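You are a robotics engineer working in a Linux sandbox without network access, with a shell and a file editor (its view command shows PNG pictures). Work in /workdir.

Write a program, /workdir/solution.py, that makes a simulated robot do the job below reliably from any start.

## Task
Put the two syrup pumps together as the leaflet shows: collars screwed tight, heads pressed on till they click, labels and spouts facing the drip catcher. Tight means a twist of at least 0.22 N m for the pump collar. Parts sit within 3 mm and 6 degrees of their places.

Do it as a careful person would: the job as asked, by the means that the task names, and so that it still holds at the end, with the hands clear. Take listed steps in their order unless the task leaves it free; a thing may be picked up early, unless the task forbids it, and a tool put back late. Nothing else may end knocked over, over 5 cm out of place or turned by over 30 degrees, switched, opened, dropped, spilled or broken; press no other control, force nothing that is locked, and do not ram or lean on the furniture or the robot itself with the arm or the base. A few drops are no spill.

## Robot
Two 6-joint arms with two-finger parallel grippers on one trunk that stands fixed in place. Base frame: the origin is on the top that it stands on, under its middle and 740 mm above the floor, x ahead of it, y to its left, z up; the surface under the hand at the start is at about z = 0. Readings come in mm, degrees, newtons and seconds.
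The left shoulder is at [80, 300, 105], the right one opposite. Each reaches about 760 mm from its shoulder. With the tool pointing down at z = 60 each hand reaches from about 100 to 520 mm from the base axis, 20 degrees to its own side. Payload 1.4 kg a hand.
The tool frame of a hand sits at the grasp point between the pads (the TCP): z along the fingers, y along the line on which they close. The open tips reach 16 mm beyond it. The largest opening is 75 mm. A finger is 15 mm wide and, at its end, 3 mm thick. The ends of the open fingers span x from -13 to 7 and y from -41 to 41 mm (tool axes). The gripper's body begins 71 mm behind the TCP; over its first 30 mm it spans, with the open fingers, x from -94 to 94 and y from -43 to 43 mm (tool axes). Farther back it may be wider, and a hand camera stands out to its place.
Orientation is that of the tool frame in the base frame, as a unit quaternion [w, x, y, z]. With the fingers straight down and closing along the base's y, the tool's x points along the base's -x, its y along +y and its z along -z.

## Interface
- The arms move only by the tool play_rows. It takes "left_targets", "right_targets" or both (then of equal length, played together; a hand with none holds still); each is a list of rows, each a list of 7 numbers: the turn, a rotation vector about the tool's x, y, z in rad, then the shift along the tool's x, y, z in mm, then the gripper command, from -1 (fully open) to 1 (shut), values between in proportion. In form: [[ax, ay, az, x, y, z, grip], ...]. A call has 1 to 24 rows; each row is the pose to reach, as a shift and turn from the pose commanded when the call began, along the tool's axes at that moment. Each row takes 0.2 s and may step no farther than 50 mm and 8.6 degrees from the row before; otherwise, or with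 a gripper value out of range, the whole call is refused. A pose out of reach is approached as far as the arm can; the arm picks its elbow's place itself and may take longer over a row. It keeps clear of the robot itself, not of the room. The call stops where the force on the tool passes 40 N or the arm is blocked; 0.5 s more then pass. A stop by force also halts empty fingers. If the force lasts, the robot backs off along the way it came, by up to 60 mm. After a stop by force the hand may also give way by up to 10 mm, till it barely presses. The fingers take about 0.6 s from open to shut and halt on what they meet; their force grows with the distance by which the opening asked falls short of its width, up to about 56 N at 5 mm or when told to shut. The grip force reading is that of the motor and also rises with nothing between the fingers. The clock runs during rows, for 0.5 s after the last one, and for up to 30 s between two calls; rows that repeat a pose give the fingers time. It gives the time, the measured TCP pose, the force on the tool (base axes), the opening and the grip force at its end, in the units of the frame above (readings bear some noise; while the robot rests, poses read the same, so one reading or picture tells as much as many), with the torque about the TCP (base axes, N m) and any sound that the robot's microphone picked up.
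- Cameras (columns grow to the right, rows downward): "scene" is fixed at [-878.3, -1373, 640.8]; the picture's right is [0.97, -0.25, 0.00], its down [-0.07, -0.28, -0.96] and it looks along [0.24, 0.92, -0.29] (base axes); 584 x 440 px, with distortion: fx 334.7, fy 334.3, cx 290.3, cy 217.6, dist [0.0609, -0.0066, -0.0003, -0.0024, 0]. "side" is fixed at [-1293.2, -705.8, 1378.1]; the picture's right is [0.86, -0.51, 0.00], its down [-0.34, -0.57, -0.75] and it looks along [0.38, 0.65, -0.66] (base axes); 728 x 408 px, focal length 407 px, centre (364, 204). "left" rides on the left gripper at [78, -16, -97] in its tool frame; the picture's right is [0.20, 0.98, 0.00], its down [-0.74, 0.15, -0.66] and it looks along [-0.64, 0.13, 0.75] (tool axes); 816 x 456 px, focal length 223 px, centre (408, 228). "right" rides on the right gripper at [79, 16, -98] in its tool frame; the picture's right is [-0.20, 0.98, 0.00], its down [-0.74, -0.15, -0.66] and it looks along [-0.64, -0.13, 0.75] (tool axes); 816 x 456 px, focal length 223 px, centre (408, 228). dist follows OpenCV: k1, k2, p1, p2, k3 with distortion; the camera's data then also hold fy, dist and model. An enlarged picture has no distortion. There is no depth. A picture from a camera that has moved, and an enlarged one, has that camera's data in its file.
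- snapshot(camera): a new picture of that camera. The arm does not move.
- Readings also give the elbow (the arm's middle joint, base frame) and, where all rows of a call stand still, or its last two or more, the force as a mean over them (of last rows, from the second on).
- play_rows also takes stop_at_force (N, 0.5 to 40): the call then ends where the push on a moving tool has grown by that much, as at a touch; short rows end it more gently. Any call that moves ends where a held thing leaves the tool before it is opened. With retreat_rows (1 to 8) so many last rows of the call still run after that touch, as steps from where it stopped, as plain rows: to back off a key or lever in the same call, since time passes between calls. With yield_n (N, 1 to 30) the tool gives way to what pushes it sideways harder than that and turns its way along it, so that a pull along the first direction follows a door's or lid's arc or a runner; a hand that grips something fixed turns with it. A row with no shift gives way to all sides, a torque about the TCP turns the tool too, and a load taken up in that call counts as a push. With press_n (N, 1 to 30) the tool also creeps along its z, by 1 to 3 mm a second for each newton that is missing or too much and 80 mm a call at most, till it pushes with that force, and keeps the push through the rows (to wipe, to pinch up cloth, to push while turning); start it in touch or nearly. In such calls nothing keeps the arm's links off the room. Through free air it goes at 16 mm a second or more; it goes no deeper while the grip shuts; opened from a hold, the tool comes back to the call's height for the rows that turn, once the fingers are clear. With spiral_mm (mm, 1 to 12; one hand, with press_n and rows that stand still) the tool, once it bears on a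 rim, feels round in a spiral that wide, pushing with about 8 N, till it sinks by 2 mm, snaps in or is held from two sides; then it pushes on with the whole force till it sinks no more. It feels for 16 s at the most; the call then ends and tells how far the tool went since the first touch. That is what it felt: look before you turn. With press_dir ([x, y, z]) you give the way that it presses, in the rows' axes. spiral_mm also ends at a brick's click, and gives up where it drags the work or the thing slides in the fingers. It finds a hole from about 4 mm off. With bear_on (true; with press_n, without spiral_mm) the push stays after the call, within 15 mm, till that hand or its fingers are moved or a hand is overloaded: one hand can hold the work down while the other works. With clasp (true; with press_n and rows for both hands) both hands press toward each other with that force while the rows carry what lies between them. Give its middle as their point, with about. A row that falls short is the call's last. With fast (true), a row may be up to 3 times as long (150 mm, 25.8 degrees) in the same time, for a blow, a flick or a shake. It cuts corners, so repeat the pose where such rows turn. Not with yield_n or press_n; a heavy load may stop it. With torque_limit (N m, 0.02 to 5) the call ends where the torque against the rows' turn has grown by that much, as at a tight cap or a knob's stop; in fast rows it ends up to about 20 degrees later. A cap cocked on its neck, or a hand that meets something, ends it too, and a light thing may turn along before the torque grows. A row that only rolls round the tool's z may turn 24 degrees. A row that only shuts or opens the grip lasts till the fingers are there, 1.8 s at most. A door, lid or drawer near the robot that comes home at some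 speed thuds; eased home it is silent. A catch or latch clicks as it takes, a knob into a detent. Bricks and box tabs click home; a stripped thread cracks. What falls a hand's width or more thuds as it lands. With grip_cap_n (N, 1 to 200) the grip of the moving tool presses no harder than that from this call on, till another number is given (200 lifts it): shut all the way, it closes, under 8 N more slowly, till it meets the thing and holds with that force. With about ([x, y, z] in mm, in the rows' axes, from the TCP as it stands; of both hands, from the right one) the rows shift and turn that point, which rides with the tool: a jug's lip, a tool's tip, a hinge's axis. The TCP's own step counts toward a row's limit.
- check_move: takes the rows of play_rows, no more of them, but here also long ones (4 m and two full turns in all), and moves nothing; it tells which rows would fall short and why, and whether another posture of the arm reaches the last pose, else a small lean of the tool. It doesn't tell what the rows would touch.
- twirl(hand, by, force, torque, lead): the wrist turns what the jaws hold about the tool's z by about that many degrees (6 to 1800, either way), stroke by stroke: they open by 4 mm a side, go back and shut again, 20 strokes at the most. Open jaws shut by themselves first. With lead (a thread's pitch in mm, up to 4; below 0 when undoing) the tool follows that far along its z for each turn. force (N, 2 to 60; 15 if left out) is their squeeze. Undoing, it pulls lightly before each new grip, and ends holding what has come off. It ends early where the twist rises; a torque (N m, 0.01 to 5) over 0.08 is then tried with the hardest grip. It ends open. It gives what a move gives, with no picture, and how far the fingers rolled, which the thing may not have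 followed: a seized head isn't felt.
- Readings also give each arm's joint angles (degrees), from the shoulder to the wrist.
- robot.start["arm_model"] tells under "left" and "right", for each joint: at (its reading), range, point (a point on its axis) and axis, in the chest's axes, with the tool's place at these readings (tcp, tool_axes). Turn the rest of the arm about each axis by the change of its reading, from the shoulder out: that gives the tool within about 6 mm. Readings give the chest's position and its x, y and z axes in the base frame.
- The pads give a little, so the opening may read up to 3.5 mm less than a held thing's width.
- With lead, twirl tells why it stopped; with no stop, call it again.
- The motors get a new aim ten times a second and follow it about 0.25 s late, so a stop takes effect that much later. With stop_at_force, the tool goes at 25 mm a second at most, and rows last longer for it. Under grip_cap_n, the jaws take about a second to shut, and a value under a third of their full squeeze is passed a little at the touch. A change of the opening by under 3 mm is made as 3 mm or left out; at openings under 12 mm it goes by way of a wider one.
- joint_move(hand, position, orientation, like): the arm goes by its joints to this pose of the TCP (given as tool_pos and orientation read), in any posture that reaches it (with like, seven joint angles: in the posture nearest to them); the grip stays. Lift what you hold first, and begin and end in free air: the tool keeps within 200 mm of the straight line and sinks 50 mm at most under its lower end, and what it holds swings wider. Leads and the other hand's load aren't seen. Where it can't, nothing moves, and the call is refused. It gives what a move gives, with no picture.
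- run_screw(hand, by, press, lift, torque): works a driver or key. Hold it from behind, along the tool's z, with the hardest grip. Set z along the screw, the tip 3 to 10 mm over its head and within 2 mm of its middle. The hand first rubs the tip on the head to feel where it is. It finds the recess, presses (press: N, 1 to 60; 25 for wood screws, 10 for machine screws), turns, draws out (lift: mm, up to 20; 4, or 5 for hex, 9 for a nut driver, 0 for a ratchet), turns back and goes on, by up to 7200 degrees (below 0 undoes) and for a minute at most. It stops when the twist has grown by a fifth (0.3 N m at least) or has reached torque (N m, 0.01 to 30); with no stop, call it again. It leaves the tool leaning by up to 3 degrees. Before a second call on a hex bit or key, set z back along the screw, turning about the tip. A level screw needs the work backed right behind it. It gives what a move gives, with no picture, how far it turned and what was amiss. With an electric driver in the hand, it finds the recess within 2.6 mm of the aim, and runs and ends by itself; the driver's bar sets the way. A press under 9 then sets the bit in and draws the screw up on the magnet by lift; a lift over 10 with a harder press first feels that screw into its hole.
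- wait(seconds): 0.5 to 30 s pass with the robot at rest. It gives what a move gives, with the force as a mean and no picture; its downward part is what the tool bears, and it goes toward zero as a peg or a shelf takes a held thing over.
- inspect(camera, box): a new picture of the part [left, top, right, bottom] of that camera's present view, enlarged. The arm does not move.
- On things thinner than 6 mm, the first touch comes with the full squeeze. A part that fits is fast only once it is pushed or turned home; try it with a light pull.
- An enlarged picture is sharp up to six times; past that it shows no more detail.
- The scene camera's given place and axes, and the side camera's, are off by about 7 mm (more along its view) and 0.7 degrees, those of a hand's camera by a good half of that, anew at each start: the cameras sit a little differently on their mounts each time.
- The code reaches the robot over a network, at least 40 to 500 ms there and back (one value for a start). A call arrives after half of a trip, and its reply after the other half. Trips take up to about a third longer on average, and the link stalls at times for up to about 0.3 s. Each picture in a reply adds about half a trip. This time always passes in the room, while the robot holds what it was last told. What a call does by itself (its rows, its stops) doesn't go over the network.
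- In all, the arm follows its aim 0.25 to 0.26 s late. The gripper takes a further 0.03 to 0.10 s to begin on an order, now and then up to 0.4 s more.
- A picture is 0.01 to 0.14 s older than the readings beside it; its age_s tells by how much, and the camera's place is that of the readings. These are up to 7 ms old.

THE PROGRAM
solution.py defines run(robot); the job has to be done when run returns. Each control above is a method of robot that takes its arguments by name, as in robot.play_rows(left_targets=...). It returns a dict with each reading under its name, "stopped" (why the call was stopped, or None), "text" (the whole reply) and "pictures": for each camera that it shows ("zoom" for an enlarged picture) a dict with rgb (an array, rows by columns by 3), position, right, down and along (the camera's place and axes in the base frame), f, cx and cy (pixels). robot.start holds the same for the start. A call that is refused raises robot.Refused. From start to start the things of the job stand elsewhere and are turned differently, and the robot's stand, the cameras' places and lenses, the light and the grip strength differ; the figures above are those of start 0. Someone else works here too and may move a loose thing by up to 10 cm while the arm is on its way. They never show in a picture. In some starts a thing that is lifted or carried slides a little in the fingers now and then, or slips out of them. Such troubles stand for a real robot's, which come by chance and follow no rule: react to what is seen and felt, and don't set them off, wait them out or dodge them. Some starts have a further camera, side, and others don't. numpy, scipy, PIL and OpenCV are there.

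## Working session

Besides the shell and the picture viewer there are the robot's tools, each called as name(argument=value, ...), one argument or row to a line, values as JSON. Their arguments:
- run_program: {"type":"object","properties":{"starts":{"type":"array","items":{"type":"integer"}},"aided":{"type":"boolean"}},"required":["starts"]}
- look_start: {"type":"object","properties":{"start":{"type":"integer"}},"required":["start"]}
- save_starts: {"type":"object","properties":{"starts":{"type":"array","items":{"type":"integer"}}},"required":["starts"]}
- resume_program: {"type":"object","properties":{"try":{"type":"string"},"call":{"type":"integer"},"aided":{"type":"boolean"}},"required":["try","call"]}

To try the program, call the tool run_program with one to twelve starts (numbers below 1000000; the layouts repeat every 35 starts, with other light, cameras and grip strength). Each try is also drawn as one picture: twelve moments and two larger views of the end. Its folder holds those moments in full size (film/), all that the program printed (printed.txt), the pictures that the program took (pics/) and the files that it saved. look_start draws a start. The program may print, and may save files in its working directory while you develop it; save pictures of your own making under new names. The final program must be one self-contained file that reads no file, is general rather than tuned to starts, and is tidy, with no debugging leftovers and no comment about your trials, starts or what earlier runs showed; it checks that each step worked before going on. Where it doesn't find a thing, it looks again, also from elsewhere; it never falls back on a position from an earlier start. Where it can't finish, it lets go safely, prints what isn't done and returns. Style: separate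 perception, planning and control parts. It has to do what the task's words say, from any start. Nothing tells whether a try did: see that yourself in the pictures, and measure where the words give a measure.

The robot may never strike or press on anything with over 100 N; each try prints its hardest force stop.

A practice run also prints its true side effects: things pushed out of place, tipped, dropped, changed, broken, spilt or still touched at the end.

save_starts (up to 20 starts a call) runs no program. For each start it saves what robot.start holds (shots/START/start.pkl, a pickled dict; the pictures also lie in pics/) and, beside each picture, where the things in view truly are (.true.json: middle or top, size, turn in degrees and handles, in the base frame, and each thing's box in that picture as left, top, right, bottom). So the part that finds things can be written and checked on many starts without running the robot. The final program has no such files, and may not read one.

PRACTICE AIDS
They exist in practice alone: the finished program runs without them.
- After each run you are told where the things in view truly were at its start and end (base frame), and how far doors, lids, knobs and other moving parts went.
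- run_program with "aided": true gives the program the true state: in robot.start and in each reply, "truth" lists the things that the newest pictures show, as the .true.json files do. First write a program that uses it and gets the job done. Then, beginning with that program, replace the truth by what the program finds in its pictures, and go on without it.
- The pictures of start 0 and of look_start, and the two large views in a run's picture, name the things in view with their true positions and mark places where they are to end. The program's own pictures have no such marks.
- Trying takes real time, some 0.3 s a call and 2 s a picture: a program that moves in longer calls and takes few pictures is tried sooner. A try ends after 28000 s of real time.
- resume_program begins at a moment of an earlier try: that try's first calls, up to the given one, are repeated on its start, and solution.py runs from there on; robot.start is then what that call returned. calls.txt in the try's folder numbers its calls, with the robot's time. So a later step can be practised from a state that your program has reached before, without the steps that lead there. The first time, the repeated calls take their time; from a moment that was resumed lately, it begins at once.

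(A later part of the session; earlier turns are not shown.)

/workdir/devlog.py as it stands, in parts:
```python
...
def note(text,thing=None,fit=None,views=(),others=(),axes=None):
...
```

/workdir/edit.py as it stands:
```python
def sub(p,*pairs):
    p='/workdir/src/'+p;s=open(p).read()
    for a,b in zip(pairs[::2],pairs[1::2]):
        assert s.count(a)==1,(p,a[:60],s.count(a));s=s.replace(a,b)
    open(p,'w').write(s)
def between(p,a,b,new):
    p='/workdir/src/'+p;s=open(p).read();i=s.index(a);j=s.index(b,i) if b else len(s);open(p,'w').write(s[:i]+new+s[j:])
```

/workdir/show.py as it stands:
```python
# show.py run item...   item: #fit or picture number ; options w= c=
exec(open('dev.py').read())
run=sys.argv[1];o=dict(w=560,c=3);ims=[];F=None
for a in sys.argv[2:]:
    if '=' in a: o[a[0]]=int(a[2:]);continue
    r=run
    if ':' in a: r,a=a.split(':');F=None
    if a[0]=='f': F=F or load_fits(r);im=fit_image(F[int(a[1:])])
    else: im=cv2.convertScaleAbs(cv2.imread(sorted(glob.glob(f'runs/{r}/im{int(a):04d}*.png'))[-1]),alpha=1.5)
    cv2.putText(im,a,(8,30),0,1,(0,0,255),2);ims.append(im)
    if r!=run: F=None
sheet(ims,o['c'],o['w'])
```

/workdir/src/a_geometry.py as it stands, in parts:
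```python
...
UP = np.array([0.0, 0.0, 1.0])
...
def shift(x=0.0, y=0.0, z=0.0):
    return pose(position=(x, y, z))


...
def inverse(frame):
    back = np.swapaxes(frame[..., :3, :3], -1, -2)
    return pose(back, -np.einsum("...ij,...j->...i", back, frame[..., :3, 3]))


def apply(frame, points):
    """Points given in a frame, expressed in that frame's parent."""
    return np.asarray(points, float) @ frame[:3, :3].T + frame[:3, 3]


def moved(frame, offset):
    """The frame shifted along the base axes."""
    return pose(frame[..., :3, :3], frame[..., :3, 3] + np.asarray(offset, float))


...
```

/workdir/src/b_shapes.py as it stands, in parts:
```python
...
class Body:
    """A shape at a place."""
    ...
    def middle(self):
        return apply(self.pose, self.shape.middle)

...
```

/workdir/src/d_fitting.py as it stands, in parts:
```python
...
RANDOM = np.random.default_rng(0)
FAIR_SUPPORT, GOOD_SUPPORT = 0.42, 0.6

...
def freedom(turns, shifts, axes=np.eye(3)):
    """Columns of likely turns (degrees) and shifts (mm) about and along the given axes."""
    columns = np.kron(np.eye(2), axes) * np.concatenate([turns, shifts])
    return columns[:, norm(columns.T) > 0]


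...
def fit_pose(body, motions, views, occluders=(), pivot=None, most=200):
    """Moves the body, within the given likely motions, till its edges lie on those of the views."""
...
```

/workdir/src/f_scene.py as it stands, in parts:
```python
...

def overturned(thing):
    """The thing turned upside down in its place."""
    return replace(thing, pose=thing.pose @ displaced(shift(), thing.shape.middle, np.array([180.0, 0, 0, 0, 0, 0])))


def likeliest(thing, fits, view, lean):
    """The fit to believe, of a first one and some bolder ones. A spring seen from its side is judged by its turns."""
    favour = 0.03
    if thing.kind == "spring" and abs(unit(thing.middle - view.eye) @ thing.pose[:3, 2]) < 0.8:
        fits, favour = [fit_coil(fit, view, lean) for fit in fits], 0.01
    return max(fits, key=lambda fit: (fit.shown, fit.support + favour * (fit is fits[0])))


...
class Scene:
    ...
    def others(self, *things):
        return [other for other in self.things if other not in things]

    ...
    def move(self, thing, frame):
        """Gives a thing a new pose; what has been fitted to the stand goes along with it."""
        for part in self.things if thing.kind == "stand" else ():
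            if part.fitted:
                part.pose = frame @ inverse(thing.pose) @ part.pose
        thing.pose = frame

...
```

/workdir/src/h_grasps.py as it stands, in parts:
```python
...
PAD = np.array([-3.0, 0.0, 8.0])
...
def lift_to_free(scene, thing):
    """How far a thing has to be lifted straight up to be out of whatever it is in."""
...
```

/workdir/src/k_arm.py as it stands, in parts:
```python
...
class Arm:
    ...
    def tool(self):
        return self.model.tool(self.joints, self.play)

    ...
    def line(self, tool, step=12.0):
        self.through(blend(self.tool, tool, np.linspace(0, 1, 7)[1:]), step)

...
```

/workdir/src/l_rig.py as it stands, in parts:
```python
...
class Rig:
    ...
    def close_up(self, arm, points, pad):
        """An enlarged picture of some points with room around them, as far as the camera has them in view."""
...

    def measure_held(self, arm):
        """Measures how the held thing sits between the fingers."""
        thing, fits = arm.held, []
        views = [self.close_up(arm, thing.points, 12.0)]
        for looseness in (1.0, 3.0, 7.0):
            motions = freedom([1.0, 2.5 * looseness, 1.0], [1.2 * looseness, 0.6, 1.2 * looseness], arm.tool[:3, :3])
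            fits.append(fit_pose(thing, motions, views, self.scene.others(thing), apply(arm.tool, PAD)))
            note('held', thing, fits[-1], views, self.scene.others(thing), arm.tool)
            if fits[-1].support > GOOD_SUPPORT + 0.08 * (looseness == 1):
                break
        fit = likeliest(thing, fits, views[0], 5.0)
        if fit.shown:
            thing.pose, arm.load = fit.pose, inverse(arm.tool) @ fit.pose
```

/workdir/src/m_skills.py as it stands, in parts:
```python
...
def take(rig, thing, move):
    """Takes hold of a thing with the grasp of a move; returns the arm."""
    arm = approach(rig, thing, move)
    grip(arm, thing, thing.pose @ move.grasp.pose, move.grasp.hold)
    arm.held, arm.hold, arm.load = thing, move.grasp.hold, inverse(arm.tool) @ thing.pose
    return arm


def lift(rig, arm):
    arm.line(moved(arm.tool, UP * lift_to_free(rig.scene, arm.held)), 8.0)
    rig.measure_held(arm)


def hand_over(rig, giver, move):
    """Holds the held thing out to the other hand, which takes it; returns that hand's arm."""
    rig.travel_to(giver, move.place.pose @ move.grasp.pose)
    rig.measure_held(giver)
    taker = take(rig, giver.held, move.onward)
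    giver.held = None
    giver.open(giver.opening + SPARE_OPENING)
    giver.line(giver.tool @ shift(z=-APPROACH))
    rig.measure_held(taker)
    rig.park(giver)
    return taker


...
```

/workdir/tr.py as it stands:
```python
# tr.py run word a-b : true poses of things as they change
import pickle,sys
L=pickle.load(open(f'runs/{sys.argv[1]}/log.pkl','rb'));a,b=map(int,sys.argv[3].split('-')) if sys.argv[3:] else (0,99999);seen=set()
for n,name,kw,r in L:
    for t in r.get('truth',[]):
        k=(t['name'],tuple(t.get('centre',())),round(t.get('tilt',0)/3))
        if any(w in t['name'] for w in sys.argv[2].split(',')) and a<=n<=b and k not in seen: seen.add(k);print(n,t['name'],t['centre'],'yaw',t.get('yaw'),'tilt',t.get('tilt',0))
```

```bash
cd /workdir && export OMP_NUM_THREADS=1 && python3 - <<'E'
from edit import *
between('l_rig.py','    def measure_held(',None,'''    def measure_held(self, arm):
        """Measures how the held thing sits between the fingers; it may have turned or slid down in them."""
        thing, fits = arm.held, []
        views = [self.close_up(arm, thing.points, 12.0)]
        for looseness, slid in ((1.0, 0), (3.0, 0), (2.5, 8), (2.5, 16), (2.5, 24), (2.5, 32), (7.0, 0)):
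            motions = freedom([1.0, 2.5 * looseness, 1.0], [1.2 * looseness, 0.6, 1.2 * looseness], arm.tool[:3, :3])
            guess = Body(thing.shape, moved(thing.pose, UP * -slid))
            fits.append(fit_pose(guess, motions, views, self.scene.others(thing), apply(arm.tool, PAD)))
            note('held', thing, fits[-1], views, self.scene.others(thing), arm.tool)
            if fits[-1].shown and fits[-1].support > HELD_SUPPORT:
                break
        fit = likeliest(thing, fits, views[0], 5.0)
        if fit.shown:
            thing.pose, arm.load = fit.pose, inverse(arm.tool) @ fit.pose
''')
sub('d_fitting.py','FAIR_SUPPORT, GOOD_SUPPORT = 0.42, 0.6','FAIR_SUPPORT, GOOD_SUPPORT, HELD_SUPPORT = 0.42, 0.6, 0.68')
between('m_skills.py','def lift(','def hand_over(','''def lift(rig, arm):
    """Lifts the held thing free, and further by as much as it slides down in the fingers."""
    start, rise = arm.held.middle[2], lift_to_free(rig.scene, arm.held)
    arm.line(moved(arm.tool, UP * rise), 8.0)
    rig.measure_held(arm)
    lacking = start + rise - arm.held.middle[2]
    if lacking > 10:
        with suppress(Unreachable):
            arm.line(moved(arm.tool, UP * lacking), 8.0)
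        rig.measure_held(arm)


''')
E
./nt.sh 026_start80 100 200 130 | grep -v "lower left" | head -30; python3 tr.py 026_start80 brown 115-126; python3 show.py 026_start80 f14 f17 f20 021_start72:f156 020_start35:f176 021_start75:f926 w=620 c=3; cat nt.sh
```

```text
106 t194 #11 measure stand s0.66 n164 d[-0.1 -0.1 -0.1 -0.2 -0.4 -0.1] at [368.6  81.3   0.8]
107 t194 #12 measure catcher s0.72 n217 d[0.2 1.2 0.  0.5 1.7 0.4] at [337.3  81.    9.2]
107 t194 catcher at -1.7 0.7 top 25.8 yaw 0.0
107 t194 CHECKPOINT 1
107 t194 STEP 2 fit the brown jar
107 t194 move brown jar left tilt 20 final True
110 t199 #13 measure brown jar s0.73 n160 d[-0.2 -0.1  0.3  1.5 -0.9  0.3] at [460.3 267.8   0.3]
114 t203 #14 measure brown jar s0.73 n158 d[ 0.  -0.   0.1 -0.4  0.2  0.4] at [459.9 268.    0.7]
120 t212 gripped 55.6 of 56.0 miss 1.0
122 t214 #15 held brown jar s0.29 n153 d[-0.2  3.9  0.4  1.1  0.  -1.8] at [452.1 270.6  25.8]
122 t214 #16 held brown jar s0.34 n156 d[ 0.5 -7.4 -0.8 -2.6 -0.6 -1.7] at [468.3 265.9  27.3]
122 t214 #17 held brown jar s0.45 n152 d[ 0.1 -2.   0.7  9.7  0.3  2.3] at [452.3 270.5  18.9]
124 t217 #18 held brown jar s0.43 n155 d[ 0.3  0.9  0.2  1.1 -0.3  0.5] at [396.1 130.5  63.1]
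124 t217 #19 held brown jar s0.46 n156 d[ 0.2  1.2 -0.   1.8 -0.2  2.8] at [395.9 130.6  60.7]
124 t217 #20 held brown jar s0.42 n156 d[-0.1  3.1  0.1  0.2 -0.5  4. ] at [395.5 130.7  60.1]
125 t217 #21 measure stand s0.79 n163 d[ 0.3 -0.  -0.   0.2  1.  -0.1] at [368.8  82.5   0.7]
126 t217 #22 held brown jar s0.47 n156 d[ 0.1 -0.2  0.3  0.1 -0.1 -0.2] at [396.  130.5  60.9]
126 t217 #23 held brown jar s0.41 n155 d[-0.4  2.   0.1 -1.5 -0.2  1.4] at [395.4 130.8  60. ]
126 t217 #24 held brown jar s0.79 n157 d[-0.6 -1.  -1.   4.3  0.3 13.6] at [397.1 131.2  46.4]
127 t217 #25 measure stand s0.78 n164 d[-0.  -0.   0.   0.  -0.1 -0.1] at [368.8  82.4   0.5]
131 t223 over brown jar [ 0.1 -0.1 -0.1  0.  -0.2 47.6]
150 t246 in brown jar [-0.1 -0.3  0.1  0.4  0.1 -0.4]
154 t250 #26 measure brown jar s0.78 n147 d[ 0.1 -0.1  0.7  1.1 -0.   0.2] at [396.9 130.4   8.7]
154 t250 rests brown jar [ 0.1 -0.1  0.7  1.2  0.   0.2]
156 t253 label brown jar [1. 0. 0. 0.] [1. 0. 0. 0.]
156 t253 CHECKPOINT 2
156 t253 STEP 3 fit the honey jar
156 t253 move honey jar left tilt 50 final True
159 t257 #27 measure honey jar s0.74 n143 d[ 0.1 -0.1 -0.6  1.   1.3  1.2] at [400.2 -85.6   1.2]
163 t262 #28 measure honey jar s0.77 n112 d[-0.  -0.   0.1 -0.4 -0.1  0.1] at [399.8 -85.7   1.4]
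115 brown sugar jar [459.0, 264.0, 67.0] yaw -101.0 tilt 0
121 brown sugar jar [451.0, 266.0, 68.0] yaw -99.0 tilt 1
123 brown sugar jar [396.0, 127.0, 113.0] yaw -85.0 tilt 0
#!/bin/bash
# nt.sh run from to : notes between two call numbers
grep -E '^[0-9]+ t[0-9]+ [^ ]' runs/$1/notes.txt | sed 's/Traceback.*//' | awk -v a=$2 -v b=$3 '$1>=a && $1<=b' | cut -c1-${4:-125}
```

View /workdir/pics/a.png

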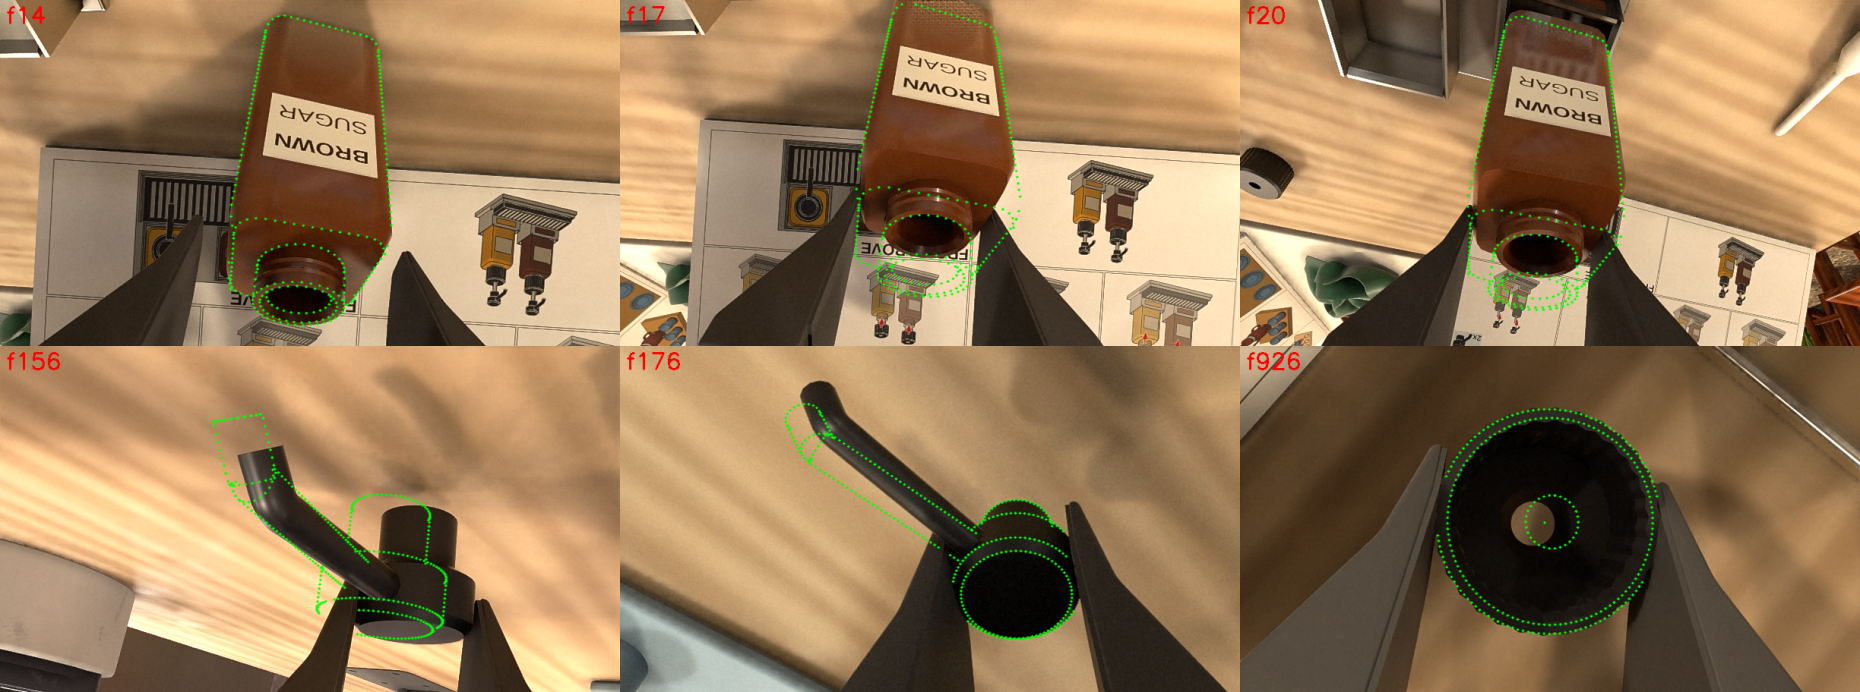

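```bash
cd /workdir && export OMP_NUM_THREADS=1 && python3 - <<'E'
from edit import *
sub('l_rig.py','''            motions = freedom([1.0, 2.5 * looseness, 1.0], [1.2 * looseness, 0.6, 1.2 * looseness], arm.tool[:3, :3])
''','''            motions = held_freedom(arm.tool, looseness)
''')
sub('f_scene.py','def overturned(','''def held_freedom(tool, looseness):
    """Likely motions of a thing between the pads: mainly those that leave it flat against them."""
    return freedom([looseness ** 0.6, 2.5 * looseness, looseness ** 0.6],
                   [1.2 * looseness, 0.6 * looseness ** 0.3, 1.2 * looseness], tool[:3, :3])


def overturned(''')
sub('m_skills.py','''    """Takes hold of a thing with the grasp of a move; returns the arm."""
''','''    """Takes hold of a thing with the grasp of a move, which centres it between the pads; returns the arm."""
''','''    arm.held, arm.hold, arm.load = thing, move.grasp.hold, inverse(arm.tool) @ thing.pose
''','''    load = inverse(arm.tool) @ thing.pose
    arm.held, arm.hold, arm.load = thing, move.grasp.hold, shift(y=-apply(load @ move.grasp.pose, PAD)[1]) @ load
''')
E
./build.sh devlog.py && python3 mock.py 008_start0; cat src/c_calibration.py | sed -n 1,240p
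```

```text
Both pumps are assembled.
008_start0 sim 1423 s, 560 calls, cpu 41 s
# ======================================================================================
# Perception: pictures and self-calibration
# ======================================================================================

CAMERA_MOUNT = {
    "left": pose(Rotation.from_matrix([[0.2030, -0.7384, -0.6431], [0.9792, 0.1531, 0.1332],
                                       [0.0, -0.6567, 0.7541]]).as_matrix(), (78.85, -15.65, -97.15)),
    "right": pose(Rotation.from_matrix([[-0.2030, -0.7384, -0.6431], [0.9792, -0.1531, -0.1332],
                                        [0.0, -0.6567, 0.7541]]).as_matrix(), (78.55, 17.85, -98.75)),
}
WIDE_SIZE, WIDE_FOCAL = np.array([816, 456]), 223.0


@dataclass
class View:
    """One picture of a hand camera, with the state of that arm."""
    hand: str
    rgb: np.ndarray
    focal: float
    centre: np.ndarray
    joints: np.ndarray
    play: float
    opening: float
    camera: np.ndarray = None
    mount: np.ndarray = None
    robot: list = ()
    cache: dict = field(default_factory=dict)

    @property
    def eye(self):
        return self.camera[:3, 3]

    def own_hand(self):
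        return hand_bodies(self.camera @ inverse(self.mount), self.opening)

    def project(self, points):
        """Pixel coordinates (OpenCV's convention) and depths of base-frame points."""
        local = (points - self.camera[:3, 3]) @ self.camera[:3, :3]
        depth = local[..., 2]
        return local[..., :2] / np.maximum(depth, 1.0)[..., None] * self.focal + self.centre, depth

    def rays(self, pixels):
        """Directions, in the camera's frame, of the rays through pixels."""
        flat = (np.asarray(pixels, float) - self.centre) / self.focal
        return unit(np.concatenate([flat, np.ones(flat.shape[:-1] + (1,))], -1))

    def inside(self, pixels, depth, border=2.0):
        size = np.array(self.rgb.shape[1::-1])
        return (depth > 20) & ((pixels >= border) & (pixels <= size - 1 - border)).all(-1)


def covered(view, bodies, grow=0):
    """The pixels that the outlines of the bodies' solids enclose."""
    mask = np.zeros(view.rgb.shape[:2], np.uint8)
    for body in bodies:
        for points in body.shape.skins:
            pixels, depth = view.project(apply(body.pose, points))
            if (depth > 8).sum() > 2:
                cv2.fillConvexPoly(mask, cv2.convexHull(np.round(pixels[depth > 8]).astype(np.int32)), 1)
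    return cv2.dilate(mask, np.ones((2 * grow + 1,) * 2, np.uint8)) > 0


class ArmModel:
    """How one arm and its camera truly stand for given motor readings.

    Each joint has an offset, bends under gravity and has some play; the camera sits a
    little off its nominal mount, and so does the arm's base.
    """
    OFFSET, CAMERA, BEND, PLAY, BASE = (slice(6 * k, 6 * k + 6) for k in range(5))
    EXPECTED = np.array([0] * 12 + [0, 0.045, 0.05, 0.33, 0.55, 0.5] + [0.12, 0.15, 0.12, 0.1, 0.1, 0.02]
                        + [0, -1.0, 0, 0, 0, 0])
    SPREAD = np.array([1.0, 1.0, 1.0, 2.0, 2.0, 2.0] + [0.4] * 3 + [3.0] * 3 + [1e-3, 0.01, 0.02, 0.06, 0.2, 0.2]
                      + [0.04, 0.01, 0.01, 0.01, 0.05, 0.02] + [0.5, 0.5, 0.01, 4.0, 4.0, 1.5])

    def __init__(self, hand, values=EXPECTED):
        self.hand, self.values = hand, values.copy()

    def joint_error(self, joints, play):
        load = gravity_torques(self.hand, joints)
        side = np.tanh(load / [1.0, 0.5, 0.5, 0.05, 0.05, 0.05])
        side[..., 0] = play
        return self.values[self.OFFSET] + self.values[self.BEND] * load + self.values[self.PLAY] * side

    def mount(self):
        return CAMERA_MOUNT[self.hand] @ small_motion(self.values[self.CAMERA])

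    def base(self):
        foot = arm_base(self.hand) * (1, 1, 0)
        return shift(*foot) @ small_motion(self.values[self.BASE]) @ shift(*-foot)

    def tool(self, joints, play=0.0):
        return self.base() @ tool_pose(self.hand, joints + self.joint_error(joints, play))

    def camera(self, joints, play=0.0):
        return self.tool(joints, play) @ self.mount()

    def motor_angles(self, tool, play=0.0):
        """The readings at which the tool truly has the given poses."""
        true = joint_angles(self.hand, inverse(self.base()) @ tool)
        return true - self.joint_error(true - self.joint_error(true, play), play)


def find_features(view):
    """Rays and descriptors of the room's features, taken from an angle-true copy of a wide view."""
    scale, half = 600.0, np.array([376.0, 260.0])
    grid = (np.stack(np.meshgrid(np.arange(2 * half[0]), np.arange(2 * half[1])), -1) - half) / scale

    def flat(points):
        return 2 * points / (1 - (points ** 2).sum(-1, keepdims=True))

    source = (flat(grid) * view.focal + view.centre).astype(np.float32)
    grey = cv2.remap(cv2.cvtColor(view.rgb, cv2.COLOR_RGB2GRAY), source, None, cv2.INTER_CUBIC)
    free = cv2.remap(np.uint8(~covered(view, view.own_hand(), 8)), source, None, cv2.INTER_NEAREST)
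    sift = cv2.SIFT_create(2000, contrastThreshold=0.015, enable_precise_upscale=True)
    points, descriptors = sift.detectAndCompute(grey, cv2.erode(free, np.ones((7, 7), np.uint8)))
    if descriptors is None:
        return np.zeros((0, 3)), np.zeros((0, 128), np.float32)
    pixels = flat((np.array([point.pt for point in points]) - half) / scale) * view.focal + view.centre
    return view.rays(pixels), np.sqrt(descriptors / descriptors.sum(1, keepdims=True))


def find_lines(view):
    """For each long straight edge: the normal of its plane through the camera, and its length."""
    found = cv2.createLineSegmentDetector().detect(cv2.cvtColor(view.rgb, cv2.COLOR_RGB2GRAY))[0]
    ends = np.zeros((0, 2, 2)) if found is None else found.reshape(-1, 2, 2)
    middle = ends.mean(1).astype(int)
    ends = ends[~covered(view, view.own_hand(), 8)[middle[:, 1], middle[:, 0]]]
    normals = np.cross(view.rays(ends[:, 0]), view.rays(ends[:, 1]))
    long = norm(normals) > 0.08
    return unit(normals[long]), norm(normals[long])


def match_features(first, second):
    """Pairs of rays that show the same feature and agree on one relative camera pose."""
    if min(len(first[0]), len(second[0])) < 20:
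        return None
    likeness = first[1] @ second[1].T
    rows, best = np.arange(len(likeness)), likeness.argmax(1)
    top, mutual = likeness[rows, best], likeness.argmax(0)[best] == rows
    likeness[rows, best] = 0
    distinct = mutual & (1 - top < 0.64 * (1 - likeness.max(1)))
    a, b = first[0][distinct], second[0][best[distinct]]
    if len(a) < 14:
        return None
    _, agree = cv2.findEssentialMat(a[:, :2] / a[:, 2:], b[:, :2] / b[:, 2:], np.eye(3),
                                    cv2.USAC_ACCURATE, 0.999, 2.0 / WIDE_FOCAL)
    if agree is None or agree.sum() < 12:
        return None
    return a[agree.ravel() > 0], b[agree.ravel() > 0]


class Calibration:
    """Fits both arm models to features shared by wide views and to the room's upright edges."""
    VIEW_SPREAD = np.array([0.04, 0.04, 0.05, 0.2, 0.2, 0.2])
    RAY_NOISE = 0.6 / WIDE_FOCAL

    def __init__(self):
        self.models = {hand: ArmModel(hand) for hand in HANDS}
        self.views, self.features, self.lines, self.pairs = [], [], [], []

    def add(self, view):
        features = find_features(view)
        for index, earlier in enumerate(self.features):
            rays = match_features(earlier, features)
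            if rays:
                self.pairs.append((index, len(self.views), *rays))
        self.views.append(view)
        self.features.append(features)
        self.lines.append(find_lines(view))

    def _cameras(self, values):
        cameras = np.zeros((len(self.views), 4, 4))
        for hand, own in zip(HANDS, values[:60].reshape(2, 30)):
            mine = [k for k, view in enumerate(self.views) if view.hand == hand]
            cameras[mine] = ArmModel(hand, own).camera(np.array([self.views[k].joints for k in mine]),
                                                       np.array([self.views[k].play for k in mine]))
        slack = values[60:].reshape(-1, 6)
        return pose(small_motion(slack)[:, :3, :3] @ cameras[:, :3, :3], cameras[:, :3, 3] + slack[:, 3:])

    def _epipolar_system(self, cameras, tolerance):
        """Normal equations of the matches for a small turn and shift of each camera."""
        hessian, gradient, misses = np.zeros((6 * len(cameras),) * 2), np.zeros(6 * len(cameras)), []
        for i, j, rays_i, rays_j in self.pairs:
            a, b = rays_i @ cameras[i, :3, :3].T, rays_j @ cameras[j, :3, :3].T
            base = cameras[j, :3, 3] - cameras[i, :3, 3]
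            normal, across_a, across_b = np.cross(a, b), np.cross(b, base), np.cross(base, a)
            size = np.sqrt((across_a ** 2 + across_b ** 2).sum(1) + 25.0)[:, None]
            miss = normal @ base / size[:, 0]
            by_shift = (normal - miss[:, None] * (np.cross(across_a, b) + np.cross(a, across_b)) / size) / size
            rows = np.hstack([np.radians(np.cross(a, across_a)) / size, -by_shift,
                              np.radians(np.cross(b, across_b)) / size, by_shift])
            weight = 1 / (1 + (miss / tolerance) ** 2) ** 2 / self.RAY_NOISE ** 2
            index = np.r_[6 * i:6 * i + 6, 6 * j:6 * j + 6]
            hessian[np.ix_(index, index)] += rows.T @ (rows * weight[:, None])
            gradient[index] += rows.T @ (miss * weight)
            misses.append(np.abs(miss))
        return hessian, gradient, np.concatenate(misses)

    def _add_plumb_lines(self, cameras, tolerance, hessian, gradient):
        for index, (normals, lengths) in enumerate(self.lines):
            turned = normals @ cameras[index, :3, :3].T
            rows, noise = np.radians(np.cross(turned, UP)), 0.0006 / np.minimum(lengths, 0.3)
            weight = 1 / (1 + (turned[:, 2] / np.maximum(noise, tolerance / 3)) ** 2) ** 2 / noise ** 2
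            own = slice(6 * index, 6 * index + 3)
            hessian[own, own] += rows.T @ (rows * weight[:, None])
            gradient[own] += rows.T @ (turned[:, 2] * weight)

    def lower(self, hand, depth):
        """Takes one arm, with all its views, to stand lower by some depth."""
        self.models[hand].values[ArmModel.BASE.stop - 1] -= depth
        for view in self.views:
            if view.hand == hand:
                view.camera = moved(view.camera, (0, 0, -depth))

    def solve(self):
        """Updates the arm models and the views' cameras; returns the typical miss in pixels."""
        if not self.pairs:
            return np.inf
        count = len(self.views)
        expected = np.concatenate([ArmModel.EXPECTED] * 2 + [np.zeros(6 * count)])
        spread = np.concatenate([ArmModel.SPREAD] * 2 + [self.VIEW_SPREAD] * count)
        values = expected.copy()
        for step in range(30):
            cameras = self._cameras(values)
            chain = np.column_stack([difference(self._cameras(values + 1e-3 * axis), cameras).ravel() / 1e-3
                                     for axis in np.eye(len(values))[:60]] + [np.eye(6 * count)])
            tolerance = max(0.1 * 0.7 ** step, 1.3 * self.RAY_NOISE)
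            hessian, gradient, misses = self._epipolar_system(cameras, tolerance)
            if tolerance < 0.05:
                self._add_plumb_lines(cameras, max(0.1 * 0.85 ** step, tolerance), hessian, gradient)
            trust = (1.3 * self.RAY_NOISE / tolerance) ** 2
            values -= np.linalg.solve(trust * chain.T @ hessian @ chain + np.diag(spread ** -2),
                                      trust * chain.T @ gradient + (values - expected) / spread ** 2)
        for hand, own in zip(HANDS, values[:60].reshape(2, 30)):
            self.models[hand].values = own.copy()
        for view, camera in zip(self.views, self._cameras(values)):
            view.camera, view.mount = camera, self.models[view.hand].mount()
        return float(np.median(misses) * WIDE_FOCAL)
```

```bash
cd /workdir && export OMP_NUM_THREADS=1 && ls && wc -l src/*.py && cat build.sh && ./build.sh devlog.py && wc -l solution.py
```

```text
arm1.py
ba0.py
ba1.py
bias.py
body1.py
body2.py
body3.py
body4.py
body5.py
build.sh
calls.py
coil0.py
coil1.py
contacts.py
dbg1.py
dbg2.py
dbg3.py
design.py
dev.py
devlog.py
dims.py
edit.py
ev.sh
exp1.py
exp10.py
exp11.py
exp12.py
exp13.py
exp14.py
exp2.py
exp3.py
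exp4.py
exp5.py
exp6.py
exp7.py
exp8.py
exp9.py
fit1.py
ho.py
ho2.py
kin0.py
lab.py
mock.py
mont.py
nt.sh
old
pics
pl.py
refit.py
res.sh
runs
sb.sh
shapefit.py
shots
show.py
solution.py
src
start0
stats.py
summ.py
t.py
t1.py
t2.py
tfind.py
tplan.py
tr.py
   203 src/a_geometry.py
   294 src/b_shapes.py
   238 src/c_calibration.py
   160 src/d_fitting.py
   199 src/e_finding.py
   270 src/f_scene.py
   175 src/g_paths.py
   402 src/h_grasps.py
   206 src/k_arm.py
   214 src/l_rig.py
   190 src/m_skills.py
   131 src/n_fitting.py
   267 src/o_job.py
  2949 total
#!/bin/bash
# usage: build.sh [extra dev files]; without any, the note(...) lines are stripped
cd /workdir; python3 - "$@" <<'P'
import glob,sys,re
s='\n\n'.join(open(f).read() for f in sorted(glob.glob('src/[a-z]_*.py')))
if not sys.argv[1:]: s=re.sub(r'^ *note\(.*\n','',s,flags=re.M)
for f in sys.argv[1:]: s+='\n'+open(f).read()
open('solution.py','w').write(s);compile(s,'solution.py','exec')
P
3042 solution.py
```

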